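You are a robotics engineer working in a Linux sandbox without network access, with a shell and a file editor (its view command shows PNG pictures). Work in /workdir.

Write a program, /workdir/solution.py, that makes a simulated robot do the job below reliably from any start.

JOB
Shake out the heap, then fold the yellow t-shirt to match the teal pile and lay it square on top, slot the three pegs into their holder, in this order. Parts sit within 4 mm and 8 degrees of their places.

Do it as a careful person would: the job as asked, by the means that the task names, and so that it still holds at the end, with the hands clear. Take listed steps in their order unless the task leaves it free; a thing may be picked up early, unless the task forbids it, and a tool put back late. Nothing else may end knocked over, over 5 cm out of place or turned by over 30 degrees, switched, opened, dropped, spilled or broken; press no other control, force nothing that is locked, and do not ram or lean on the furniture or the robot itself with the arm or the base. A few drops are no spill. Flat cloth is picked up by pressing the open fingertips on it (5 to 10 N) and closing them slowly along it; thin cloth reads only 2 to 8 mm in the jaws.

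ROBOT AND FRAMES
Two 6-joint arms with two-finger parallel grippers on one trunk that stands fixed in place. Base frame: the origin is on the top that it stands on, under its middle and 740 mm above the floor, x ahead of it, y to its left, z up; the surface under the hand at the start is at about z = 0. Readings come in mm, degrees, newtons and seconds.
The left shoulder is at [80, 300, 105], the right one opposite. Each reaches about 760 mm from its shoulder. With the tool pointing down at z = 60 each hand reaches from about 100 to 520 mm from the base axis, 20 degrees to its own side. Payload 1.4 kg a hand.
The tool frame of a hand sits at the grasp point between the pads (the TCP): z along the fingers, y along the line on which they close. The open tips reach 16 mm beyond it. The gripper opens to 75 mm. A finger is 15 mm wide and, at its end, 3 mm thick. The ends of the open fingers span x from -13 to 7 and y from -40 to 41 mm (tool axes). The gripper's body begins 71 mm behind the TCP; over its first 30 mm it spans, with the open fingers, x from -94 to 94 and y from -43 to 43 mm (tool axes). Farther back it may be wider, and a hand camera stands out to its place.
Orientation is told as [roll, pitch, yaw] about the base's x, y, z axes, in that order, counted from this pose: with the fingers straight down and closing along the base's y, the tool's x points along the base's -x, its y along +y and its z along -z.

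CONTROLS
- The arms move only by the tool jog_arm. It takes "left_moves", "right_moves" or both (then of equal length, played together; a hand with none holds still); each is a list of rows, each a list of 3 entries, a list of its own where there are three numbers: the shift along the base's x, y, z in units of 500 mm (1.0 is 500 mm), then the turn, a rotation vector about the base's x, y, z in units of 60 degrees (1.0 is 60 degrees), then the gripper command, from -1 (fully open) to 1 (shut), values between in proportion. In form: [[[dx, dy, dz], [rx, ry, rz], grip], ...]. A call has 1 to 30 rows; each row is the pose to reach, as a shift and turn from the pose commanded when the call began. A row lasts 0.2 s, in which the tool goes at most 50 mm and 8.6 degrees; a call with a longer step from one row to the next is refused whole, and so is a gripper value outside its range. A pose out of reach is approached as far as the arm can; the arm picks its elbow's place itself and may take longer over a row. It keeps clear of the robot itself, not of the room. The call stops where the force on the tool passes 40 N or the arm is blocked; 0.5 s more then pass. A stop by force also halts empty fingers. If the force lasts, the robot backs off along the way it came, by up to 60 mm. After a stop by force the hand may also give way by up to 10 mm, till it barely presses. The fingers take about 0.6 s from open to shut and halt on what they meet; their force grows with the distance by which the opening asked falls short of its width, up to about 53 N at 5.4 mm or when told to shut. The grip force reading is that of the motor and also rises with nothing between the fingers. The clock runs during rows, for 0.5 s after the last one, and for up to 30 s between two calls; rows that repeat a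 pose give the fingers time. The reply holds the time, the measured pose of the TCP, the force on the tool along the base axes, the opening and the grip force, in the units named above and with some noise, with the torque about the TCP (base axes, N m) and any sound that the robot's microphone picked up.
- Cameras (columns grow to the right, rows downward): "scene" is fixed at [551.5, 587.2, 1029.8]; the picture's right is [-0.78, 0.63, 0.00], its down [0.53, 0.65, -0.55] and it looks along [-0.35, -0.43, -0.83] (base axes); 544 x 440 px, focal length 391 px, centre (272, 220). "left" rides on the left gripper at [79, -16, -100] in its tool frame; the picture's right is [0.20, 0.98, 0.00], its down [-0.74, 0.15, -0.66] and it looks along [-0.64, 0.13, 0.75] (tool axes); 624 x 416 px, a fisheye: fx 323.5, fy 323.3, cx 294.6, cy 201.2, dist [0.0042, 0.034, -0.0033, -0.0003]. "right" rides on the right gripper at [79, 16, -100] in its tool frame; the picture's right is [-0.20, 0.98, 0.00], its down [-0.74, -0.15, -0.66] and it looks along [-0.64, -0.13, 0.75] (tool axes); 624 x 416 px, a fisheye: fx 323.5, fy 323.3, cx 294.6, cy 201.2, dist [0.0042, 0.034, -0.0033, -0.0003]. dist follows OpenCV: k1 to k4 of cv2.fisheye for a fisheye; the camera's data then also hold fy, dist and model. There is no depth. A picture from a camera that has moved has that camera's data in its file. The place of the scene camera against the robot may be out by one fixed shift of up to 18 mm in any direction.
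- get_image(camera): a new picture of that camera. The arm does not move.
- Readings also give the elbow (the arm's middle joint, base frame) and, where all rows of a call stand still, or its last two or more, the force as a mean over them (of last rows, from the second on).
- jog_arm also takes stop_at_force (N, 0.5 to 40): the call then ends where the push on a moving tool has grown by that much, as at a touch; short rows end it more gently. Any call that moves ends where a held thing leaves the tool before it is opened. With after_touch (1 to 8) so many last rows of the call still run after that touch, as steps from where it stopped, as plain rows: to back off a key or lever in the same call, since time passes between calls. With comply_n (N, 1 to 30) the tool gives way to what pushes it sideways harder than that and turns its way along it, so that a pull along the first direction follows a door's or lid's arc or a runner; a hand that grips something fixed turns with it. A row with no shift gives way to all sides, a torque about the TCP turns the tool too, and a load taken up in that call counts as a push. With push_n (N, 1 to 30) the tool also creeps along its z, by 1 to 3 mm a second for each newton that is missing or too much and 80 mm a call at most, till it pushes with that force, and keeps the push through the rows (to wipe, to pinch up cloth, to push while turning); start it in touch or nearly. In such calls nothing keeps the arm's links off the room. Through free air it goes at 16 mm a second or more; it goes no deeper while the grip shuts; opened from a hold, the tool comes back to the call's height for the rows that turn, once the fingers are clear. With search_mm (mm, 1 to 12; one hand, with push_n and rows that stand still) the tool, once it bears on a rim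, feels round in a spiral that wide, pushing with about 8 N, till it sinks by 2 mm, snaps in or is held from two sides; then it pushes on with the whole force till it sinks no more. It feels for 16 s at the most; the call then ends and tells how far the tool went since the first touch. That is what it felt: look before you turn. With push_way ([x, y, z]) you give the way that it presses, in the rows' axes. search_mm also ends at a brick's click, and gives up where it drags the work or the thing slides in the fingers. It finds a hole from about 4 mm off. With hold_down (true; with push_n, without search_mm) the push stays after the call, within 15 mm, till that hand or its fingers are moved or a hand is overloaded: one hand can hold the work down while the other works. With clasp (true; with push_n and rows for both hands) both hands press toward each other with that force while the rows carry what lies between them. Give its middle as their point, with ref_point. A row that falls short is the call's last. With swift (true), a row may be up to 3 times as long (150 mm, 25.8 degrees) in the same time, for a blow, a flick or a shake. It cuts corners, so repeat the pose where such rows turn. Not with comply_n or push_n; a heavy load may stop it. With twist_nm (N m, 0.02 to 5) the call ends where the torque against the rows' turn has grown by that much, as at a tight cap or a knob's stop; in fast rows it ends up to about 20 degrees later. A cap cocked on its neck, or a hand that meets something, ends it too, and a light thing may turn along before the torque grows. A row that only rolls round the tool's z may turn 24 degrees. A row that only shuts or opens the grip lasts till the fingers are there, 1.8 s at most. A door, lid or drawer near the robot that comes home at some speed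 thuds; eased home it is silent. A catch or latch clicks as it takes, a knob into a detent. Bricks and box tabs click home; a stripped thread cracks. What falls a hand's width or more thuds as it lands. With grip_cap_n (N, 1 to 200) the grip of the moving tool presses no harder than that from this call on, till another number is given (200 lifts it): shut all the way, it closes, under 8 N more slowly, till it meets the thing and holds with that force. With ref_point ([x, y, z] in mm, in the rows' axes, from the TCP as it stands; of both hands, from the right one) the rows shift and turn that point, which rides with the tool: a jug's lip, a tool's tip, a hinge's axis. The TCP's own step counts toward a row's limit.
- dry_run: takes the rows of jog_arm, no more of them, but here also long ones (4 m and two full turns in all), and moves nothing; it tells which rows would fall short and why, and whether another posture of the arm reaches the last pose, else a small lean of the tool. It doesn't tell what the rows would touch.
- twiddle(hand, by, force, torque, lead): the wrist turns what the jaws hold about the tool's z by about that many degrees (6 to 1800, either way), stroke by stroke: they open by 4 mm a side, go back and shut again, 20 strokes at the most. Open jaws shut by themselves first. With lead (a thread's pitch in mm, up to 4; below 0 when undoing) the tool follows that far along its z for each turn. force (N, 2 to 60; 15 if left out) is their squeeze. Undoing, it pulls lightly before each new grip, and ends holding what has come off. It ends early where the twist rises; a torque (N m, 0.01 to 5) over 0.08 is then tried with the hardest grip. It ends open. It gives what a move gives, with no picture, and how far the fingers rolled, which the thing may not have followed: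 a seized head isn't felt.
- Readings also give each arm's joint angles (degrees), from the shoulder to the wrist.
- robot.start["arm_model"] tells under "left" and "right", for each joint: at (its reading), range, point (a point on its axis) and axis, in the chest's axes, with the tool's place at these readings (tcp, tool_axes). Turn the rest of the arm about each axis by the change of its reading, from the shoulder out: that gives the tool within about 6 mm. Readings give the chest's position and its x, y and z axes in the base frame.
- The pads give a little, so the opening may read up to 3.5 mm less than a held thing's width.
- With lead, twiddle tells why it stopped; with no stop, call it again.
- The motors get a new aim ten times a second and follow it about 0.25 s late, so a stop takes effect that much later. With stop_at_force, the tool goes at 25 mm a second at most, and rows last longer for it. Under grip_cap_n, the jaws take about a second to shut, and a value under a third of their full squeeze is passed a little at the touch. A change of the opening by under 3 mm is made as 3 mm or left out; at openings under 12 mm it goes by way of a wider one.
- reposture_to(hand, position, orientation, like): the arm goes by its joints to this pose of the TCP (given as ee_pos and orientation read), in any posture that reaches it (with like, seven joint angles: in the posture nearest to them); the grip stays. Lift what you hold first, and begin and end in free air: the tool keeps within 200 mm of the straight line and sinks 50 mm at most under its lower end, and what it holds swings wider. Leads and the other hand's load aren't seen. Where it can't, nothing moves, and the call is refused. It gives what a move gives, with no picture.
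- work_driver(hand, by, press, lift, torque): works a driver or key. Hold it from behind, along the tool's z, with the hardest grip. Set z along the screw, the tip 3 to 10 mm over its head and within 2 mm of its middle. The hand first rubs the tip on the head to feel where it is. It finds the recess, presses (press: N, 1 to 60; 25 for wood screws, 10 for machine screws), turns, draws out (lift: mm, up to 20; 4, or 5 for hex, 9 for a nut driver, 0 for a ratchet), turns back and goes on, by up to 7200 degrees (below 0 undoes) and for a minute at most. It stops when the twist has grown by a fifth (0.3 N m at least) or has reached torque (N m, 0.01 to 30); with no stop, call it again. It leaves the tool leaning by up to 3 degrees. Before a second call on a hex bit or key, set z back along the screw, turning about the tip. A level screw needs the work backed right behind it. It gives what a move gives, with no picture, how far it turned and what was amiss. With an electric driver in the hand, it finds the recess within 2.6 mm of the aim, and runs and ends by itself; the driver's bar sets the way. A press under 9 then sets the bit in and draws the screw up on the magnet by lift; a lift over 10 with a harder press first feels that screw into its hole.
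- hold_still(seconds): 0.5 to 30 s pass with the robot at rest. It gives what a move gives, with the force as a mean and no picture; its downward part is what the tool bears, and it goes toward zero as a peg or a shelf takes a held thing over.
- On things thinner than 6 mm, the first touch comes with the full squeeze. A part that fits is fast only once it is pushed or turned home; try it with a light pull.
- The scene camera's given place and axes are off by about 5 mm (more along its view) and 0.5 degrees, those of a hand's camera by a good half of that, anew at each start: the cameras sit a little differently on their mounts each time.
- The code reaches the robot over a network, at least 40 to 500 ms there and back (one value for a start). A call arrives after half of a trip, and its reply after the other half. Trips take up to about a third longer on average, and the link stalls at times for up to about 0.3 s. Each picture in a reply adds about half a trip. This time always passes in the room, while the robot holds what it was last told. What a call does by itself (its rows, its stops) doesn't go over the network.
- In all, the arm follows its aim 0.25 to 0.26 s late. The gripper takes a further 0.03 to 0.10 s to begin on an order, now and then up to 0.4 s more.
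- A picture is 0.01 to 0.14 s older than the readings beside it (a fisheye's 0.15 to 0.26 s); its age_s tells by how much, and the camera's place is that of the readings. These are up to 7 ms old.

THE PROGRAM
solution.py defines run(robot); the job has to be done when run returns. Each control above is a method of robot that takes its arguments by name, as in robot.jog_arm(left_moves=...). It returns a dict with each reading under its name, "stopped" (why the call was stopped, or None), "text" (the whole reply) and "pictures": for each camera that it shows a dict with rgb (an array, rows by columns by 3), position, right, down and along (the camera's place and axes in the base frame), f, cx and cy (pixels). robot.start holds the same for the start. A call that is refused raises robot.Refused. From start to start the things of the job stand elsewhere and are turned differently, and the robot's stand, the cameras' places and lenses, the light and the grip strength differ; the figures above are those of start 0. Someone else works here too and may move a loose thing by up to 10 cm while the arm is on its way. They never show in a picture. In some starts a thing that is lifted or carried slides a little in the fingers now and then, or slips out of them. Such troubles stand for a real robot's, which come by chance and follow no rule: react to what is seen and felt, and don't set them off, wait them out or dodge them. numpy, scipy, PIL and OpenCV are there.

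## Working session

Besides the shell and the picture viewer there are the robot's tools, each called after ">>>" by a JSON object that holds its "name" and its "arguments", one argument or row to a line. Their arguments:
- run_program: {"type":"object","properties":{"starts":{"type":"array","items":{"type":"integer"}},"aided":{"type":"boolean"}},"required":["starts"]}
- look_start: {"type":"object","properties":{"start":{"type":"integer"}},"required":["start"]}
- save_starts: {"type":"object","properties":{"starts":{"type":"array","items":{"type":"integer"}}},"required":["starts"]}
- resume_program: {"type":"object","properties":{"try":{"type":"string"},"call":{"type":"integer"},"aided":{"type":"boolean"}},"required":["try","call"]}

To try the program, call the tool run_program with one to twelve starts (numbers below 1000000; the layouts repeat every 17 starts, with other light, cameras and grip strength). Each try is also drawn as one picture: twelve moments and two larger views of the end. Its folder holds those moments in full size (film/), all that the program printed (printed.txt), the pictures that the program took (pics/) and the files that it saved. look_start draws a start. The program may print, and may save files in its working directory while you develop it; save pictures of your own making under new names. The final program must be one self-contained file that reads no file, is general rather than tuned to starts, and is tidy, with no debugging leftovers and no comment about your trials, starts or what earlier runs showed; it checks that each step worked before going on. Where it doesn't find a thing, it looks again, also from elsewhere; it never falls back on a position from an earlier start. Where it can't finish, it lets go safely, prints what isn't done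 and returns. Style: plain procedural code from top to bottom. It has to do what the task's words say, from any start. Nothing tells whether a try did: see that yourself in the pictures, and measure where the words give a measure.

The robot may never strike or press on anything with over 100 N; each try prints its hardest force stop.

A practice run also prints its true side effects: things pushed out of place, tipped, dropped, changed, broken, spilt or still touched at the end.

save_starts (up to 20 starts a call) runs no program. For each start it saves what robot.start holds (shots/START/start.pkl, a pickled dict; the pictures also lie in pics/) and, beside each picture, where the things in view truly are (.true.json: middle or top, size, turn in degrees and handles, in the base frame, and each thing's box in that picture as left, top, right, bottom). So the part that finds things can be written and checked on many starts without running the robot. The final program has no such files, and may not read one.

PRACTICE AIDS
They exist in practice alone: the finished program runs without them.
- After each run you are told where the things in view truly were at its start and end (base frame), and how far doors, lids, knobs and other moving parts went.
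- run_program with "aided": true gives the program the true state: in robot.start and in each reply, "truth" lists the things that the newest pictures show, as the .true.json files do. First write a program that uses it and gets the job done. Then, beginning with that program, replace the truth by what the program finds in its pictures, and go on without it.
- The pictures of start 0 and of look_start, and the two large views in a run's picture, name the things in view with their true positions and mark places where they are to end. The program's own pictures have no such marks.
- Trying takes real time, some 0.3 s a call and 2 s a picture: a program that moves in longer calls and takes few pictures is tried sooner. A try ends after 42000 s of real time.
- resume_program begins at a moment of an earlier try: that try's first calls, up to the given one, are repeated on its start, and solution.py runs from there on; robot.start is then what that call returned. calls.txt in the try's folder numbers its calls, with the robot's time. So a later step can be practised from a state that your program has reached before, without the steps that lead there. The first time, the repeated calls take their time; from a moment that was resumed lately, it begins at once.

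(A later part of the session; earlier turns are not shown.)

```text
    plan shake_and_lay.carry.planned 0.10 l p[380 263 430] q[-9 -5 48 76  6 -5] x[-0.5 -0.  -0.9] z[ 0.9 -0.  -0.5] s0 ex20 r p[ 380 -213  430] q[ 22  -4  49  75 -15  12] x[-0.5  0.  -0.9] z[ 0.9  0.1 -0.5] s0 ex21
    plan shake_and_lay.carry.planned 0.40 l p[380 269 430] q[-9 -5 48 76  6 -5] x[-0.5 -0.  -0.9] z[ 0.9 -0.  -0.5] s0 ex41 r p[ 380 -219  430] q[ 19  -4  48  75 -12  12] x[-0.5  0.1 -0.9] z[ 0.9  0.1 -0.5] s0 ex41
    plan shake_and_lay.carry.planned 0.84 l p[380 274 430] q[-7 -5 48 76  5 -3] x[-0.5  0.  -0.9] z[ 0.9 -0.  -0.5] s0 ex61 r p[ 380 -224  430] q[ 20  -4  48  75 -14   9] x[-0.5 -0.  -0.9] z[ 0.9  0.1 -0.5] s0 ex62
    plan shake_and_lay.carry.planned 0.10 l p[380 273 430] q[-8 -5 48 76  6 -4] x[-0.5 -0.  -0.9] z[ 0.9 -0.  -0.5] s0 ex20 r p[ 380 -223  430] q[ 20  -4  48  75 -14   9] x[-0.5 -0.  -0.9] z[ 0.9  0.1 -0.5] s0 ex21
    plan shake_and_lay.carry.planned 0.40 l p[380 271 430] q[-8 -5 48 76  7 -4] x[-0.5 -0.  -0.9] z[ 0.9 -0.  -0.5] s0 ex41 r p[ 380 -221  430] q[ 21  -4  48  75 -14   9] x[-0.5 -0.  -0.9] z[ 0.9  0.1 -0.5] s0 ex41
    plan shake_and_lay.carry.planned 0.85 l p[380 270 430] q[-9 -5 48 76  7 -5] x[-0.5 -0.  -0.9] z[ 0.9 -0.  -0.5] s0 ex61 r p[ 380 -220  430] q[ 22  -4  48  75 -18  11] x[-0.5  0.  -0.9] z[ 0.9  0.  -0.5] s0 ex62
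    plan shake_and_lay.carry.planned 0.06 l p[327 270 407] q[-11 -12  54  83   9  -8] x[-0.6 -0.  -0.8] z[ 0.8 -0.  -0.6] s0 ex15 r p[ 327 -220  407] q[ 28 -10  53  83 -21  16] x[-0.6  0.  -0.8] z[ 0.8  0.  -0.6] s0 ex15
    plan shake_and_lay.carry.planned 0.29 l p[275 270 383] q[-13 -25  67  83   8  -8] x[-0.6 -0.  -0.8] z[ 0.8 -0.1 -0.6] s0 ex34 r p[ 275 -220  383] q[ 34 -22  67  83 -22  22] x[-0.6  0.  -0.8] z[ 0.8  0.1 -0.6] s0 ex34
    plan shake_and_lay.carry.planned 0.76 l p[222 270 360] q[-14 -38  79  83   5 -10] x[-0.6 -0.  -0.8] z[ 0.8 -0.1 -0.6] s0 ex55 r p[ 222 -220  360] q[ 37 -35  78  83 -16  25] x[-0.6  0.1 -0.8] z[ 0.8  0.2 -0.6] s0 ex53
    plan shake_and_lay.carry.planned 0.06 l p[230 270 350] q[ -9 -36  80  83   1  -8] x[-0.6 -0.  -0.8] z[ 0.8 -0.1 -0.6] s0 ex16 r p[ 230 -220  350] q[ 29 -33  79  83  -9  23] x[-0.7  0.1 -0.8] z[ 0.7  0.2 -0.6] s0 ex14
    plan shake_and_lay.carry.planned 0.25 l p[239 270 340] q[-13 -34  81  83   5 -10] x[-0.6 -0.  -0.8] z[ 0.8 -0.1 -0.6] s0 ex32 r p[ 239 -220  340] q[ 29 -31  80  83 -11  24] x[-0.7  0.1 -0.7] z[ 0.7  0.2 -0.7] s0 ex30
    plan shake_and_lay.carry.planned 0.54 l p[247 270 330] q[-12 -32  81  83   5  -8] x[-0.7  0.  -0.7] z[ 0.7 -0.1 -0.7] s0 ex47 r p[ 247 -220  330] q[ 31 -29  80  83 -13  24] x[-0.7  0.  -0.7] z[ 0.7  0.2 -0.7] s0 ex46
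    plan shake_and_lay.carry.planned 0.32 l p[282 270 290] q[ -9 -22  83  83   4  -8] x[-0.8 -0.  -0.6] z[ 0.6 -0.  -0.8] s0 ex36 r p[ 282 -220  290] q[ 24 -19  81  83  -9  19] x[-0.8  0.  -0.6] z[ 0.6  0.1 -0.8] s0 ex36
    plan shake_and_lay.carry.planned 0.17 l p[318 270 251] q[ -7 -10  82  83   3  -7] x[-0.9 -0.  -0.4] z[ 0.4 -0.  -0.9] s0 ex26 r p[ 318 -220  251] q[19 -8 80 83 -6 15] x[-0.9 -0.  -0.4] z[ 0.4  0.  -0.9] s0 ex26
    plan shake_and_lay.carry.planned 0.07 l p[357 270 212] q[-5  3 78 83  0 -5] x[-1.  -0.  -0.3] z[ 0.3 -0.  -1. ] s0 ex17 r p[ 357 -220  212] q[14  4 76 83 -2 14] x[-1.   0.  -0.3] z[ 0.3  0.  -1. ] s0 ex17
    plan shake_and_lay.carry.planned 0.03 l p[395 270 173] q[-5 15 72 83  1 -5] x[-1.  -0.  -0.2] z[ 0.2 -0.  -1. ] s0 ex10 r p[ 395 -220  173] q[12 17 70 83  0 12] x[-1.   0.  -0.2] z[ 0.2  0.  -1. ] s0 ex10
    plan shake_and_lay.carry.planned 0.01 l p[434 270 134] q[-5 28 64 83  1 -4] x[-1.   0.  -0.1] z[ 0.1  0.  -1. ] s0 ex6 r p[ 434 -220  134] q[12 29 62 83 -1 11] x[-1.  -0.  -0.1] z[ 0.1  0.  -1. ] s0 ex7
    plan shake_and_lay.carry.planned 0.00 l p[477 270  90] q[-4 41 52 83  1 -4] x[-1.  -0.  -0.1] z[ 0.1  0.  -1. ] s0 ex4 r p[ 477 -220   90] q[10 42 51 83  0 10] x[-1.   0.  -0.1] z[ 0.1  0.  -1. ] s0 ex4
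    plan shake_and_lay.carry.planned 0.01 l p[520 270  45] q[-3 49 48 76  0 -4] x[-1.  -0.  -0.1] z[ 0.1 -0.  -1. ] s0 ex7 r p[ 520 -220   45] q[ 9 49 48 74 -1  9] x[-1.  -0.  -0.1] z[ 0.1  0.  -1. ] s0 ex8
    plan shake_and_lay.carry.planned 0.03 l p[548 270  16] q[-4 53 48 69  2 -3] x[-1.   0.  -0.2] z[ 0.2  0.  -1. ] s0 ex10 r p[ 548 -220   16] q[ 9 53 48 67 -2  9] x[-1.   0.  -0.2] z[ 0.2 -0.  -1. ] s0 ex12
    plan shake_and_lay.let_go.planned 0.00 l p[554 292  20] q[-1 53 48 68  0 -1] x[-1.   0.  -0.2] z[ 0.2  0.  -1. ] s0 ex1 r p[ 554 -242   20] q[ 7 52 50 66 -3  7] x[-1.   0.  -0.2] z[ 0.2 -0.  -1. ] s0 ex2
    plan shake_and_lay.let_go.planned 0.05 l p[556 299  71] q[ 0 46 48 69  0  0] x[-1.   0.  -0.3] z[ 0.3  0.  -1. ] s0 ex7 r p[ 556 -249   71] q[ 6 46 48 68 -3  7] x[-1.   0.  -0.3] z[ 0.3 -0.  -1. ] s0 ex6
  fly [-40, -28, -28, -20, -20]
#31 see_shirt.park.fly t 39.6 wall 1  ['']
  fly [-40, -28, -28, -20, -20]
#33 survey.look_down.fly t 43.5 wall 1  ['']
    plan take_hem.take.pinch 0.01 l p[240 160   3] q[-49   1 129  48   6  39] x[-0.  1.  0.] z[ 0.1  0.  -1. ] s14 ex0 r p[ 240 -112    3] q[ 52   0 129  41   0 -38] x[ 0.  -1.  -0.1] z[ 0.1  0.1 -1. ] s14 ex0
  fly [-40, -28, -28, -20, -20]
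    plan lay_by_hem.carry.planned 0.00 l p[270 162  62] q[-42   1 115  63   3  47] x[-0.  1.  0.] z[ 0.  0. -1.] s0 ex0 r p[ 270 -113   62] q[ 47   3 111  59   1 -43] x[ 0.  -1.  -0.1] z[ 0.1  0.1 -1. ] s0 ex1
    plan lay_by_hem.carry.planned 0.00 l p[275 163 120] q[-39   2 101  78   0  51] x[-0.  1. -0.] z[-0. -0. -1.] s0 ex1 r p[ 275 -114  120] q[ 46   8  93  78   1 -44] x[ 0. -1. -0.] z[-0.  0. -1.] s0 ex1
    plan lay_by_hem.carry.planned 0.01 l p[295 163 167] q[-39   1  91  83   3  51] x[-0.  1. -0.] z[ 0.1 -0.  -1. ] s0 ex1 r p[ 295 -114  167] q[ 46   7  84  83  -4 -44] x[ 0. -1. -0.] z[ 0.1  0.  -1. ] s0 ex2
    plan lay_by_hem.carry.planned 0.06 l p[315 163 213] q[-39  -2  84  83   8  52] x[ 0.   1.  -0.1] z[ 0.3 -0.1 -1. ] s0 ex3 r p[ 315 -114  213] q[ 48   5  78  83 -12 -44] x[ 0. -1. -0.] z[ 0.3  0.  -0.9] s0 ex2
    plan lay_by_hem.carry.planned 0.12 l p[335 163 260] q[-41  -3  77  83  14  53] x[ 0.   1.  -0.1] z[ 0.4 -0.1 -0.9] s0 ex3 r p[ 335 -114  260] q[ 48   3  71  83 -16 -46] x[ 0.  -1.  -0.1] z[ 0.5  0.1 -0.9] s0 ex5
    plan lay_by_hem.carry.planned 0.19 l p[369 163 303] q[-39   1  66  83  18  56] x[ 0.   1.  -0.1] z[ 0.6 -0.1 -0.8] s0 ex3 r p[ 369 -114  303] q[ 47   7  60  83 -22 -50] x[ 0.  -1.  -0.1] z[ 0.6  0.1 -0.8] s0 ex4
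    plan lay_by_hem.carry.planned 0.27 l p[402 163 347] q[-37   6  54  83  21  62] x[ 0.  1. -0.] z[ 0.7 -0.1 -0.7] s0 ex3 r p[ 402 -114  347] q[ 44  12  48  83 -23 -58] x[ 0.1 -1.  -0.1] z[ 0.7  0.1 -0.7] s0 ex6
    plan lay_by_hem.carry.planned 0.42 l p[435 163 390] q[-37   9  48  76  27  67] x[0. 1. 0.] z[ 0.8 -0.  -0.6] s0 ex2 r p[ 435 -114  390] q[ 43  11  48  71 -29 -64] x[ 0.1 -1.  -0.1] z[ 0.8  0.1 -0.6] s0 ex6
    plan lay_by_hem.carry.planned 0.51 l p[490 163 403] q[-32  12  48  64  23  76] x[0.1 1.  0. ] z[ 0.9 -0.1 -0.5] s0 ex4 r p[ 490 -114  403] q[ 39  15  48  59 -31 -72] x[ 0.1 -1.  -0. ] z[ 0.9  0.1 -0.5] s0 ex4
    plan lay_by_hem.carry.planned 0.62 l p[545 163 417] q[-28  16  48  51  22  80] x[ 0.1  1.  -0. ] z[ 0.9 -0.1 -0.4] s0 ex4 r p[ 545 -114  417] q[ 35  19  48  46 -28 -81] x[ 0.1 -1.   0. ] z[ 0.9  0.1 -0.3] s0 ex5
    plan lay_by_hem.carry.planned 0.77 l p[600 163 430] q[-24  21  48  36  19  86] x[0.1 1.  0. ] z[ 1.  -0.1 -0.2] s0 ex5 r p[ 600 -114  430] q[ 30  24  48  30 -23 -86] x[ 0.1 -1.   0. ] z[ 1.   0.1 -0.2] s0 ex7
    plan lay_by_hem.carry.planned 0.04 l p[600 163 410] q[-24  22  48  39  18  84] x[0.1 1.  0. ] z[ 0.9 -0.1 -0.3] s0 ex2 r p[ 600 -114  410] q[ 31  25  48  32 -25 -84] x[ 0.1 -1.   0. ] z[ 1.   0.1 -0.2] s0 ex0
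    plan lay_by_hem.carry.planned 0.14 l p[600 163 390] q[-24  23  48  42  19  83] x[0.1 1.  0. ] z[ 0.9 -0.1 -0.4] s0 ex3 r p[ 600 -114  390] q[ 30  25  49  36 -24 -83] x[ 0.1 -1.   0. ] z[ 0.9  0.1 -0.3] s0 ex3
    plan lay_by_hem.carry.planned 0.32 l p[600 163 370] q[-25  24  48  44  20  79] x[ 0.  1. -0.] z[ 0.9 -0.  -0.4] s0 ex2 r p[ 600 -114  370] q[ 30  26  48  39 -24 -81] x[ 0.1 -1.   0. ] z[ 0.9  0.1 -0.4] s0 ex5
    plan lay_by_hem.carry.planned 0.19 l p[558 163 335] q[-26  22  48  58  18  74] x[ 0.  1. -0.] z[ 0.8 -0.1 -0.6] s0 ex3 r p[ 558 -114  335] q[ 33  25  48  53 -26 -73] x[ 0. -1.  0.] z[ 0.8  0.  -0.5] s0 ex2
    plan lay_by_hem.carry.planned 0.10 l p[516 163 300] q[-27  22  48  70  16  70] x[ 0.  1. -0.] z[ 0.7 -0.  -0.7] s0 ex2 r p[ 516 -114  300] q[ 34  23  48  66 -21 -67] x[ 0.1 -1.  -0. ] z[ 0.7  0.  -0.7] s0 ex3
    plan lay_by_hem.carry.planned 0.03 l p[475 163 265] q[-29  22  48  82  13  65] x[ 0.  1. -0.] z[ 0.5 -0.  -0.9] s0 ex1 r p[ 475 -114  265] q[ 36  23  50  76 -20 -60] x[ 0. -1. -0.] z[ 0.6  0.  -0.8] s0 ex1
    plan lay_by_hem.carry.planned 0.01 l p[433 163 230] q[-30  17  60  83  11  62] x[ 0.  1. -0.] z[ 0.4 -0.  -0.9] s0 ex0 r p[ 433 -114  230] q[ 38  22  54  83 -15 -55] x[ 0. -1.  0.] z[ 0.4 -0.  -0.9] s0 ex0
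    plan lay_by_hem.carry.planned 0.00 l p[391 163 195] q[-33   8  79  75  11  58] x[ 0.  1. -0.] z[ 0.3 -0.  -0.9] s0 ex0 r p[ 391 -114  195] q[ 40  16  70  79 -13 -51] x[-0. -1.  0.] z[ 0.3 -0.  -0.9] s0 ex0
    plan lay_by_hem.carry.planned 0.00 l p[352 163 160] q[-38   0  96  68  12  54] x[ 0.  1. -0.] z[ 0.3 -0.  -0.9] s0 ex0 r p[ 352 -114  160] q[ 45   7  88  70 -14 -47] x[ 0. -1. -0.] z[ 0.3  0.  -0.9] s0 ex0
    plan lay_by_hem.carry.planned 0.00 l p[313 163 125] q[-43  -7 111  61  13  49] x[ 0.  1. -0.] z[ 0.3 -0.  -0.9] s0 ex0 r p[ 313 -114  125] q[ 48   0 103  62 -11 -44] x[ 0. -1. -0.] z[ 0.3  0.  -0.9] s0 ex3
    plan lay_by_hem.carry.planned 0.01 l p[274 164  90] q[-49 -12 123  56  15  42] x[ 0.  1. -0.] z[ 0.3 -0.  -0.9] s0 ex0 r p[ 274 -114   90] q[ 51  -4 114  57  -8 -41] x[ 0.  -1.  -0.1] z[ 0.3  0.1 -1. ] s0 ex6
    plan lay_by_hem.carry.planned 0.02 l p[241 164  61] q[-48 -11 126  57   5  41] x[-0.  1. -0.] z[ 0.2 -0.  -1. ] s0 ex3 r p[ 241 -114   61] q[ 63  -5 123  52 -18 -29] x[ 0. -1. -0.] z[ 0.4  0.  -0.9] s0 ex1
< truncated lines 80-93 >
... -0.  -0.1] z[ 0.1  0.  -1. ] s0 ex8 r p[181 150  36] q[71 24 97 35 -1 70] x[-1.   0.  -0.2] z[ 0.2  0.4 -0.9] s0 ex9
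    plan fold_side.carry.planned 0.09 l p[495 164 107] q[-18  40  50  77   4 -15] x[-1.   0.  -0.2] z[ 0.2  0.  -1. ] s0 ex14 r p[181 135  47] q[65 26 91 44 12 69] x[-1.   0.   0.1] z[-0.1  0.4 -0.9] s0 ex4
    plan fold_side.carry.planned 0.11 l p[495 116 117] q[-25  39  50  73   9 -24] x[-0.9 -0.  -0.3] z[ 0.3  0.  -0.9] s0 ex20 r p[181 118  51] q[63 27 89 51 14 66] x[-1.  -0.   0.1] z[-0.1  0.3 -0.9] s0 ex6
    plan fold_side.carry.planned 0.15 l p[495  67 110] q[-30  39  53  67  11 -27] x[-0.9  0.  -0.4] z[ 0.4 -0.  -0.9] s0 ex24 r p[181 100  50] q[64 21 96 46 11 65] x[-1. -0.  0.] z[-0.   0.3 -0.9] s0 ex3
    plan fold_side.carry.planned 0.21 l p[495  26  88] q[-32  42  54  61   7 -31] x[-0.9 -0.  -0.4] z[ 0.4 -0.1 -0.9] s0 ex23 r p[181  85  42] q[ 63  17 104  41   9  65] x[-1. -0. -0.] z[ 0.   0.3 -0.9] s0 ex0
    plan fold_side.carry.planned 0.21 l p[495  -2  55] q[-36  49  48  62  12 -35] x[-0.9 -0.  -0.4] z[ 0.4 -0.  -0.9] s0 ex23 r p[181  75  30] q[ 62  10 118  26  11  66] x[-1.  0. -0.] z[ 0.   0.5 -0.9] s0 ex3
    plan fold_side.carry.planned 0.21 l p[495 -11  15] q[-39  54  48  60  17 -34] x[-0.9  0.  -0.4] z[ 0.4  0.  -0.9] s0 ex25 r p[181  72  15] q[ 61   8 127  14  12  67] x[-1.   0.1 -0. ] z[ 0.1  0.5 -0.8] s0 ex4
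    plan fold_side.let_go.planned 0.01 l p[495 -37  19] q[-41  54  48  56  18 -36] x[-0.9  0.  -0.5] z[ 0.5 -0.  -0.9] s0 ex4 r p[181  46  23] q[ 58   3 131  16  14  64] x[-1.   0.1 -0. ] z[ 0.1  0.5 -0.8] s0 ex0
    plan fold_side.let_go.planned 0.06 l p[495 -45  70] q[-42  49  48  57  20 -36] x[-0.8  0.  -0.5] z[ 0.5 -0.  -0.8] s0 ex8 r p[181  38  74] q[ 58  -4 125  29  14  64] x[-1.   0.1 -0. ] z[ 0.1  0.5 -0.8] s0 ex0
  fly [-40, -28, 61, -20, 61]
#71 see_shirt.park.fly t 94.7 wall 3  ['']
    plan fold_side.take.pinch 0.24 r p[ 495 -215    3] q[ 8 47 62 67  5  9] x[-1.   0.  -0.1] z[ 0.1  0.1 -1. ] s0 ex0 l p[ 182 -132    3] q[-61  49  66  71 -21 -82] x[-0.9 -0.4  0.4] z[-0.4 -0.1 -0.9] s0 ex0
  fly [-40, -28, -28, -20, -20]
    plan fold_side.carry.planned 0.01 l p[ 182 -111   12] q[-63  42  74  67 -14 -75] x[-0.9 -0.2  0.2] z[-0.2 -0.1 -1. ] s0 ex3 r p[ 495 -188   24] q[13 52 48 78  1 13] x[-1.  0. -0.] z[ 0.  0. -1.] s0 ex0
    plan fold_side.carry.planned 0.03 l p[ 182 -110   19] q[-66  38  75  66  -5 -69] x[-1.  -0.1  0.1] z[-0.1 -0.1 -1. ] s0 ex5 r p[ 495 -184   45] q[15 43 59 69 -3 15] x[-1.  -0.  -0.2] z[ 0.2 -0.  -1. ] s0 ex9
    plan fold_side.carry.planned 0.05 l p[ 182 -101   34] q[-67  32  82  61  -2 -67] x[-1.  0.  0.] z[ 0.  -0.1 -1. ] s0 ex0 r p[ 495 -157   80] q[18 39 59 69 -5 19] x[-1.   0.  -0.2] z[ 0.2 -0.  -1. ] s0 ex14
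    plan fold_side.carry.planned 0.08 l p[182 -87  44] q[-66  26  89  57  -4 -66] x[-1.  0.  0.] z[ 0.  -0.2 -1. ] s0 ex0 r p[ 495 -117  104] q[23 38 54 70 -6 22] x[-0.9 -0.  -0.3] z[ 0.3  0.  -0.9] s0 ex18
    plan fold_side.carry.planned 0.12 l p[182 -72  48] q[-64  19  98  51  -6 -64] x[-1. -0.  0.] z[-0.  -0.2 -1. ] s0 ex0 r p[495 -70 114] q[29 41 48 71 -9 26] x[-0.9 -0.  -0.4] z[ 0.4  0.  -0.9] s0 ex22
    plan fold_side.carry.planned 0.18 l p[182 -56  47] q[-62  14 105  47  -7 -63] x[-1.  0.  0.] z[ 0.  -0.3 -1. ] s0 ex0 r p[495 -22 107] q[ 35  43  48  66 -12  30] x[-0.9 -0.  -0.4] z[ 0.4  0.1 -0.9] s0 ex27
    plan fold_side.carry.planned 0.24 l p[182 -42  40] q[-60  10 113  40  -9 -62] x[-1. -0. -0.] z[ 0.  -0.3 -0.9] s0 ex1 r p[495  18  86] q[ 38  46  48  60 -13  31] x[-0.9 -0.1 -0.5] z[ 0.5  0.1 -0.9] s0 ex29
    plan fold_side.carry.planned 0.28 l p[182 -33  28] q[-58   8 119  34 -11 -60] x[-1.  0.  0.] z[ 0.  -0.4 -0.9] s0 ex0 r p[495  45  54] q[ 39  50  48  56 -10  32] x[-0.9 -0.  -0.5] z[ 0.4  0.1 -0.9] s0 ex27
    plan fold_side.carry.planned 0.28 l p[182 -30  15] q[-57   6 126  26 -14 -60] x[-1. -0.  0.] z[-0.  -0.4 -0.9] s0 ex1 r p[495  54  15] q[ 41  55  48  54 -11  34] x[-0.9 -0.  -0.4] z[ 0.4  0.1 -0.9] s0 ex26
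    plan fold_side.let_go.planned 0.01 l p[182  -4  22] q[-54   1 129  28 -15 -57] x[-1. -0.  0.] z[-0.  -0.4 -0.9] s0 ex0 r p[495  80  20] q[ 43  55  48  49 -12  34] x[-0.9 -0.1 -0.5] z[ 0.5  0.2 -0.9] s0 ex4
    plan fold_side.let_go.planned 0.06 l p[182   4  73] q[-53  -4 122  41 -15 -56] x[-1. -0.  0.] z[-0.  -0.4 -0.9] s0 ex0 r p[495  88  71] q[ 44  50  48  50 -15  35] x[-0.8 -0.  -0.6] z[ 0.6  0.2 -0.8] s0 ex9
  fly [-40, 48, -28, 187, -20]
#87 see_shirt.park.fly t 115.6 wall 3  ['']
  fly [-40, -28, -28, -20, -20]
#89 survey.look_down.fly t 118.5 wall 3  ['']
  fly [-40, -28, -28, -20, -20]
#92 park.fly.go t 122.3 wall 3  ['']
    plan fold_in_half.take.pinch 0.05 l p[558 112   3] q[-13  52  59  49 -21 -17] x[-1.  -0.1 -0.2] z[ 0.2 -0.4 -0.9] s0 ex0 r p[560 -68   3] q[17 53 56 47 18 25] x[-1.   0.1 -0.2] z[ 0.3  0.4 -0.9] s0 ex0
  fly [-40, -28, -28, -20, -20]
    plan fold_in_half.carry.planned 0.01 l p[551  93  23] q[-12  48  65  43 -32 -16] x[-1.  -0.  -0.3] z[ 0.2 -0.6 -0.8] s0 ex1 r p[551 -43  23] q[17 50 61 41 29 23] x[-1.   0.1 -0.3] z[ 0.3  0.6 -0.8] s0 ex0
    plan fold_in_half.carry.planned 0.03 l p[547  94  42] q[ -8  48  67  40 -46 -11] x[-1.  -0.  -0.3] z[ 0.2 -0.8 -0.6] s0 ex1 r p[547 -45  42] q[14 48 68 33 43 19] x[-1.   0.  -0.3] z[ 0.2  0.7 -0.6] s0 ex1
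    plan fold_in_half.carry.planned 0.06 l p[520  94  76] q[ -7  33  91  17 -54  -8] x[-0.8  0.  -0.5] z[ 0.3 -0.8 -0.5] s0 ex4 r p[520 -45  76] q[13 34 91 10 49 17] x[-0.9 -0.  -0.5] z[ 0.3  0.8 -0.5] s0 ex5
    plan fold_in_half.carry.planned 0.08 l p[478  94 103] q[ -6  20 113  -8 -60  -7] x[-0.7  0.  -0.7] z[ 0.3 -0.9 -0.3] s0 ex6 r p[478 -45 103] q[ 13  21 113 -16  54  16] x[-0.7  0.  -0.7] z[ 0.3  0.9 -0.3] s0 ex6
    plan fold_in_half.carry.planned 0.09 l p[425  94 122] q[ -6  10 132 -32 -67  -4] x[-0.4  0.  -0.9] z[ 0.3 -1.  -0.1] s0 ex6 r p[425 -45 122] q[ 14  12 131 -38  58  10] x[-0.4 -0.  -0.9] z[ 0.3  0.9 -0.1] s0 ex6
    plan fold_in_half.carry.planned 0.09 l p[366  94 130] q[ -6   2 148 -53 -73   1] x[-0.1  0.  -1. ] z[ 0.2 -1.  -0. ] s0 ex6 r p[366 -45 130] q[ 16   4 146 -54  62   1] x[-0.1 -0.  -1. ] z[ 0.2  1.  -0. ] s0 ex7
    plan fold_in_half.carry.planned 0.09 l p[307  94 127] q[ -6  -2 162 -74 -79   8] x[ 0.2  0.  -1. ] z[ 0.1 -1.   0. ] s0 ex6 r p[307 -45 127] q[ 18  -2 159 -66  67 -11] x[ 0.2 -0.  -1. ] z[ 0.1  1.  -0. ] s0 ex7
    plan fold_in_half.carry.planned 0.45 l p[254  94 113] q[-13   0 123  69 -70 111] x[ 0.2  0.3 -0.9] z[-0.3 -0.9 -0.3] s0 ex27 r p[254 -44 113] q[ 22  -9 168 -63  71 -34] x[ 0.5 -0.  -0.9] z[-0.  1. -0.] s0 ex7
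    plan fold_in_half.carry.planned 0.94 l p[212  94  90] q[-27  -7 124  69 -50 113] x[ 0.5  0.4 -0.7] z[-0.4 -0.7 -0.6] s0 ex29 r p[212 -44  90] q[  30   -4  128   54   63 -111] x[ 0.6 -0.2 -0.8] z[-0.4  0.8 -0.5] s1 ex22
    plan fold_in_half.carry.planned 0.67 l p[185  94  61] q[-43  -7 123  68 -32 113] x[ 0.8  0.3 -0.5] z[-0.4 -0.3 -0.8] s0 ex24 r p[185 -44  61] q[  45   -7  128   53   42 -113] x[ 0.8 -0.2 -0.6] z[-0.4  0.5 -0.7] s0 ex20
    plan fold_in_half.carry.planned 0.77 l p[176  94  28] q[-59  -2 124  64 -13 111] x[ 1.   0.2 -0.3] z[-0.3 -0.  -1. ] s0 ex18 r p[176 -44  28] q[  49   -1  128   51   37 -114] x[ 0.8 -0.2 -0.5] z[-0.4  0.4 -0.8] s0 ex35
    plan fold_in_half.let_go.planned 0.15 l p[172 132  32] q[-55   0 123  73 -13 113] x[ 0.9  0.2 -0.3] z[-0.3  0.1 -0.9] s0 ex5 r p[172 -82  34] q[  48    0  123   65   31 -113] x[ 0.8 -0.3 -0.5] z[-0.5  0.3 -0.8] s0 ex7
    plan fold_in_half.let_go.planned 0.04 l p[171 144  83] q[-55 -13 121  80 -11 113] x[ 0.9  0.2 -0.2] z[-0.2 -0.  -1. ] s0 ex3 r p[171 -94  85] q[  45  -12  123   71   32 -113] x[ 0.8 -0.3 -0.5] z[-0.4  0.4 -0.8] s0 ex7
  fly [-40, -28, -28, -20, -20]
#107 see_shirt.park.fly t 146.4 wall 4  ['']
  fly [-40, -28, -28, -20, -20]
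#109 survey.look_down.fly t 150.1 wall 4  ['']
  fly [-40, -28, -28, -20, -20]
#112 park.fly.go t 153.5 wall 4  ['']
  fly [-40, -28, -28, -20, -20]
#114 push_board.fly.go t 155.4 wall 4  ['']
  fly [-40, -28, -28, -20, -20]
#127 see_shirt.park.fly t 169.4 wall 4  ['']
  fly [-39, 34, -27, 162, -19]
#130 stack.fly.go t 175.5 wall 4  ['']
    plan stack.take.pinch 1.63 l p[188 118   3] q[-81  12 127  53  26  28] x[0.3 0.9 0.4] z[ 0.4  0.3 -0.9] s0 ex0 r p[188 -71   3] q[ 37  26 111  61  31  20] x[-0.8 -0.3  0.5] z[-0.5  0.2 -0.8] s0 ex0
  fly [1594, 1878, 2199, 1846, 2148]
    plan stack.carry.planned 0.02 l p[190  87  17] q[-80   1 130  46  21  44] x[0.5 0.8 0.2] z[ 0.4  0.  -0.9] s0 ex5 r p[190 -37  17] q[ 39  23 112  55  36  28] x[-0.9 -0.2  0.4] z[-0.5  0.4 -0.8] s0 ex0
    plan stack.carry.planned 0.08 l p[192  88  30] q[-70  -5 128  50   5  64] x[0.7 0.7 0. ] z[ 0.1 -0.1 -1. ] s0 ex9 r p[192 -38  29] q[ 36  15 120  47  40  32] x[-0.9 -0.2  0.4] z[-0.4  0.5 -0.8] s0 ex0
    plan stack.carry.planned 0.14 l p[194  89  42] q[-59  -8 126  57 -10  90] x[ 0.9  0.5 -0.2] z[-0.1 -0.2 -1. ] s0 ex9 r p[194 -39  42] q[ 33   8 128  38  45  38] x[-0.9 -0.1  0.4] z[-0.3  0.6 -0.7] s0 ex1
    plan stack.carry.planned 0.20 l p[196  90  55] q[-51  -8 124  63 -20 113] x[ 0.9  0.2 -0.3] z[-0.3 -0.2 -0.9] s0 ex14 r p[196 -40  55] q[ 30   2 136  29  50  43] x[-0.9 -0.   0.3] z[-0.3  0.7 -0.6] s0 ex2
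    plan stack.carry.planned 0.23 l p[214  90  85] q[-40 -12 123  64 -31 113] x[ 0.8  0.3 -0.4] z[-0.3 -0.4 -0.9] s0 ex19 r p[214 -40  85] q[ 24   5 133  33  60  48] x[-0.8  0.   0.5] z[-0.3  0.8 -0.5] s0 ex3
    plan stack.carry.planned 0.25 l p[232  90 114] q[-26 -13 123  65 -49 113] x[ 0.7  0.3 -0.7] z[-0.3 -0.7 -0.7] s0 ex21 r p[232 -40 114] q[ 21  10 129  37  72  52] x[-0.7  0.   0.7] z[-0.3  0.9 -0.3] s0 ex4
    plan stack.carry.planned 0.14 l p[263  90 150] q[-14 -11 124  64 -69 113] x[ 0.5  0.2 -0.8] z[-0.2 -0.9 -0.4] s0 ex13 r p[263 -40 150] q[ 18  12 127  37  80  67] x[-0.5  0.   0.9] z[-0.3  0.9 -0.2] s0 ex4
    plan stack.carry.planned 0.07 l p[294  90 186] q[ -8  -2 116  72 -83 112] x[ 0.3  0.1 -1. ] z[-0.1 -1.  -0.1] s0 ex8 r p[294 -40 186] q[ 16   5 133   9  83 110] x[-0.2  0.   1. ] z[-0.2  1.  -0.1] s0 ex5
    plan stack.carry.planned 0.03 l p[311  90 221] q[ -7 -19 139 -17 -83  20] x[ 0.1  0.  -1. ] z[ 0. -1. -0.] s0 ex2 r p[311 -40 221] q[ 15   5 122  30  83 108] x[-0.1  0.1  1. ] z[-0.2  1.  -0.1] s0 ex6
    plan stack.carry.planned 0.03 l p[329  90 256] q[ -6 -16 134 -27 -82   1] x[ 0.  0. -1.] z[ 0. -1. -0.] s0 ex1 r p[329 -40 256] q[ 14   5 113  41  83 112] x[-0.   0.1  1. ] z[-0.2  1.  -0.1] s0 ex7
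    plan stack.carry.planned 0.00 l p[335  27 255] q[-19 -12 131 -29 -69   1] x[ 0.  0. -1.] z[ 0. -1. -0.] s0 ex0 r p[ 337 -102  255] q[  2  11 105  82  83  70] x[-0.   0.1  1. ] z[-0.1  1.  -0.1] s0 ex1
    plan stack.carry.planned 0.03 l p[341 -35 255] q[-29  -5 125 -30 -58   1] x[ 0.  0. -1.] z[ 0. -1. -0.] s0 ex0 r p[ 345 -165  255] q[-11   6 112  82  83  66] x[-0.1  0.1  1. ] z[ 0.1  1.  -0.1] s0 ex3
    plan stack.carry.planned 0.08 l p[348 -98 254] q[-38   3 117 -31 -49   0] x[ 0.  0. -1.] z[ 0.1 -1.  -0. ] s0 ex0 r p[ 353 -228  254] q[-24   2 116  83  82  69] x[0.  0.1 1. ] z[ 0.4  0.9 -0.1] s0 ex4
    plan stack.carry.planned 0.14 l p[ 354 -161  254] q[-45  13 106 -29 -41   0] x[ 0.  0. -1.] z[ 0.1 -1.  -0. ] s0 ex0 r p[ 361 -290  254] q[-36   1 117  81  82  69] x[0.  0.1 1. ] z[ 0.6  0.8 -0.1] s0 ex5
    plan stack.carry.planned 0.19 l p[ 360 -223  253] q[-50  23  93 -26 -35   0] x[ 0.  0. -1.] z[ 0.1 -1.  -0. ] s0 ex0 r p[ 369 -353  253] q[-46   5 113  82  83  66] x[0.  0.1 1. ] z[ 0.7  0.7 -0.1] s0 ex5
    plan stack.carry.planned 0.24 l p[ 366 -286  252] q[-54  35  74 -20 -31   0] x[ 0.  0. -1.] z[ 0.1 -1.  -0. ] s0 ex0 r p[ 377 -415  252] q[-53  11 106  82  83  68] x[0.1 0.1 1. ] z[ 0.8  0.6 -0.1] s0 ex6
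    plan stack.carry.planned 0.28 l p[ 373 -349  252] q[-58  51  48  -9 -25   0] x[ 0. -0. -1.] z[ 0.1 -1.   0. ] s0 ex0 r p[ 385 -478  252] q[-59  18  97  82  83  72] x[0.1 0.1 1. ] z[ 0.8  0.5 -0.1] s0 ex7
    plan stack.carry.planned 19.07 l p[ 379 -412  251] q[-66  73  25 -26   8 -38] x[-0.4 -0.5 -0.7] z[ 0.5 -0.8  0.3] s518 ex44 r p[ 393 -541  251] q[-63  26  85  80  82  77] x[0.1 0.1 1. ] z[ 0.9  0.5 -0.1] s0 ex8
    plan stack.carry.planned 11.00 l p[ 378 -412  240] q[-66  72  30 -27  10 -58] x[-0.7 -0.6 -0.5] z[ 0.5 -0.8  0.3] s316 ex34 r p[ 392 -541  240] q[-63  28  85  82  83  71] x[0.1 0.1 1. ] z[ 0.9  0.5 -0.1] s0 ex3
    plan stack.carry.planned 8.18 l p[ 377 -412  229] q[-66  71  33 -29  10 -55] x[-0.6 -0.6 -0.5] z[ 0.6 -0.8  0.2] s219 ex47 r p[ 391 -541  229] q[-63  30  86  82  83  69] x[0.1 0.1 1. ] z[ 0.9  0.5 -0.1] s0 ex7
    plan stack.carry.planned 6.53 l p[ 376 -412  218] q[-66  71  35 -31   8 -43] x[-0.5 -0.5 -0.7] z[ 0.5 -0.8  0.3] s159 ex51 r p[ 390 -541  218] q[-63  31  88  83  83  67] x[0.1 0.1 1. ] z[ 0.9  0.5 -0.1] s0 ex11
    plan stack.carry.planned 1.40 l p[ 350 -415  197] q[-68  68  45 -38   3 -13] x[-0.1 -0.3 -0.9] z[ 0.4 -0.9  0.3] s10 ex32 r p[ 364 -544  197] q[-67  31  94  81  83  56] x[0.  0.2 1. ] z[ 0.9  0.4 -0.1] s0 ex23
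    plan stack.carry.planned 1.00 l p[ 324 -417  177] q[-70  64  51 -34  -4  11] x[ 0.2 -0.1 -1. ] z[ 0.3 -0.9  0.2] s0 ex18 r p[ 338 -547  177] q[-71  32  98  83  83  42] x[-0.   0.3  1. ] z[ 0.9  0.4 -0.1] s0 ex35
    plan stack.carry.planned 1.23 l p[ 289 -421  150] q[-72  62  56 -31  -9  31] x[ 0.5  0.  -0.8] z[ 0.2 -1.   0.1] s0 ex11 r p[ 303 -550  150] q[-78  33 106  83  83  35] x[0.  0.3 1. ] z[ 1.   0.3 -0.1] s0 ex47
    plan stack.carry.planned 1.68 l p[ 254 -425  124] q[-74  61  58 -25 -13  49] x[ 0.7  0.1 -0.7] z[ 0.1 -1.  -0.1] s0 ex6 r p[ 268 -554  124] q[-84  34 105  83  75  20] x[0.  0.5 0.9] z[ 0.9  0.3 -0.2] s0 ex64
    plan stack.carry.planned 2.06 l p[ 225 -428  107] q[-77  61  51  -7 -14  65] x[ 0.9  0.1 -0.5] z[-0.  -1.  -0.3] s0 ex5 r p[ 239 -557  107] q[-88  34 102  83  69   3] x[-0.   0.7  0.7] z[ 0.9  0.3 -0.3] s0 ex78
    plan stack.carry.planned 2.52 l p[ 196 -431   90] q[-78  63  48  -4 -17  52] x[ 0.7  0.1 -0.7] z[-0.1 -1.  -0.3] s0 ex29 r p[ 210 -560   90] q[-90  32  97  83  58 -16] x[-0.1  0.9  0.3] z[ 0.8  0.3 -0.4] s0 ex84
    plan stack.carry.planned 7.93 l p[ 184 -433   66] q[-78  68  39   6 -18  46] x[ 0.7  0.2 -0.7] z[-0.1 -0.9 -0.4] s115 ex48 r p[ 198 -562   66] q[-83  31  90  83  42 -35] x[-0.5  0.8 -0. ] z[ 0.6  0.4 -0.7] s0 ex64
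    plan stack.let_go.planned 0.03 l p[ 180 -393   75] q[-77  55  58   2 -21  44] x[ 0.6  0.2 -0.8] z[-0.2 -0.9 -0.4] s0 ex3 r p[ 202 -601   76] q[-84  33  81  83  43 -33] x[-0.5  0.9 -0.1] z[ 0.7  0.3 -0.7] s0 ex5
    plan stack.let_go.planned 0.13 l p[ 179 -381  126] q[-77  48  63   2 -20  46] x[ 0.7  0.2 -0.7] z[-0.1 -0.9 -0.4] s0 ex0 r p[ 204 -613  127] q[-87  28  80  83  50 -27] x[-0.3  0.9 -0.2] z[ 0.8  0.2 -0.6] s0 ex14
  fly [-40, -28, -28, -20, -20]
#153 survey.look_down.fly t 210.2 wall 5  ['']
  fly [-40, -28, -28, -20, -7]
#156 see_shirt.park.fly t 216.4 wall 5  ['']
STOPPED the yellow shirt is not in sight
```

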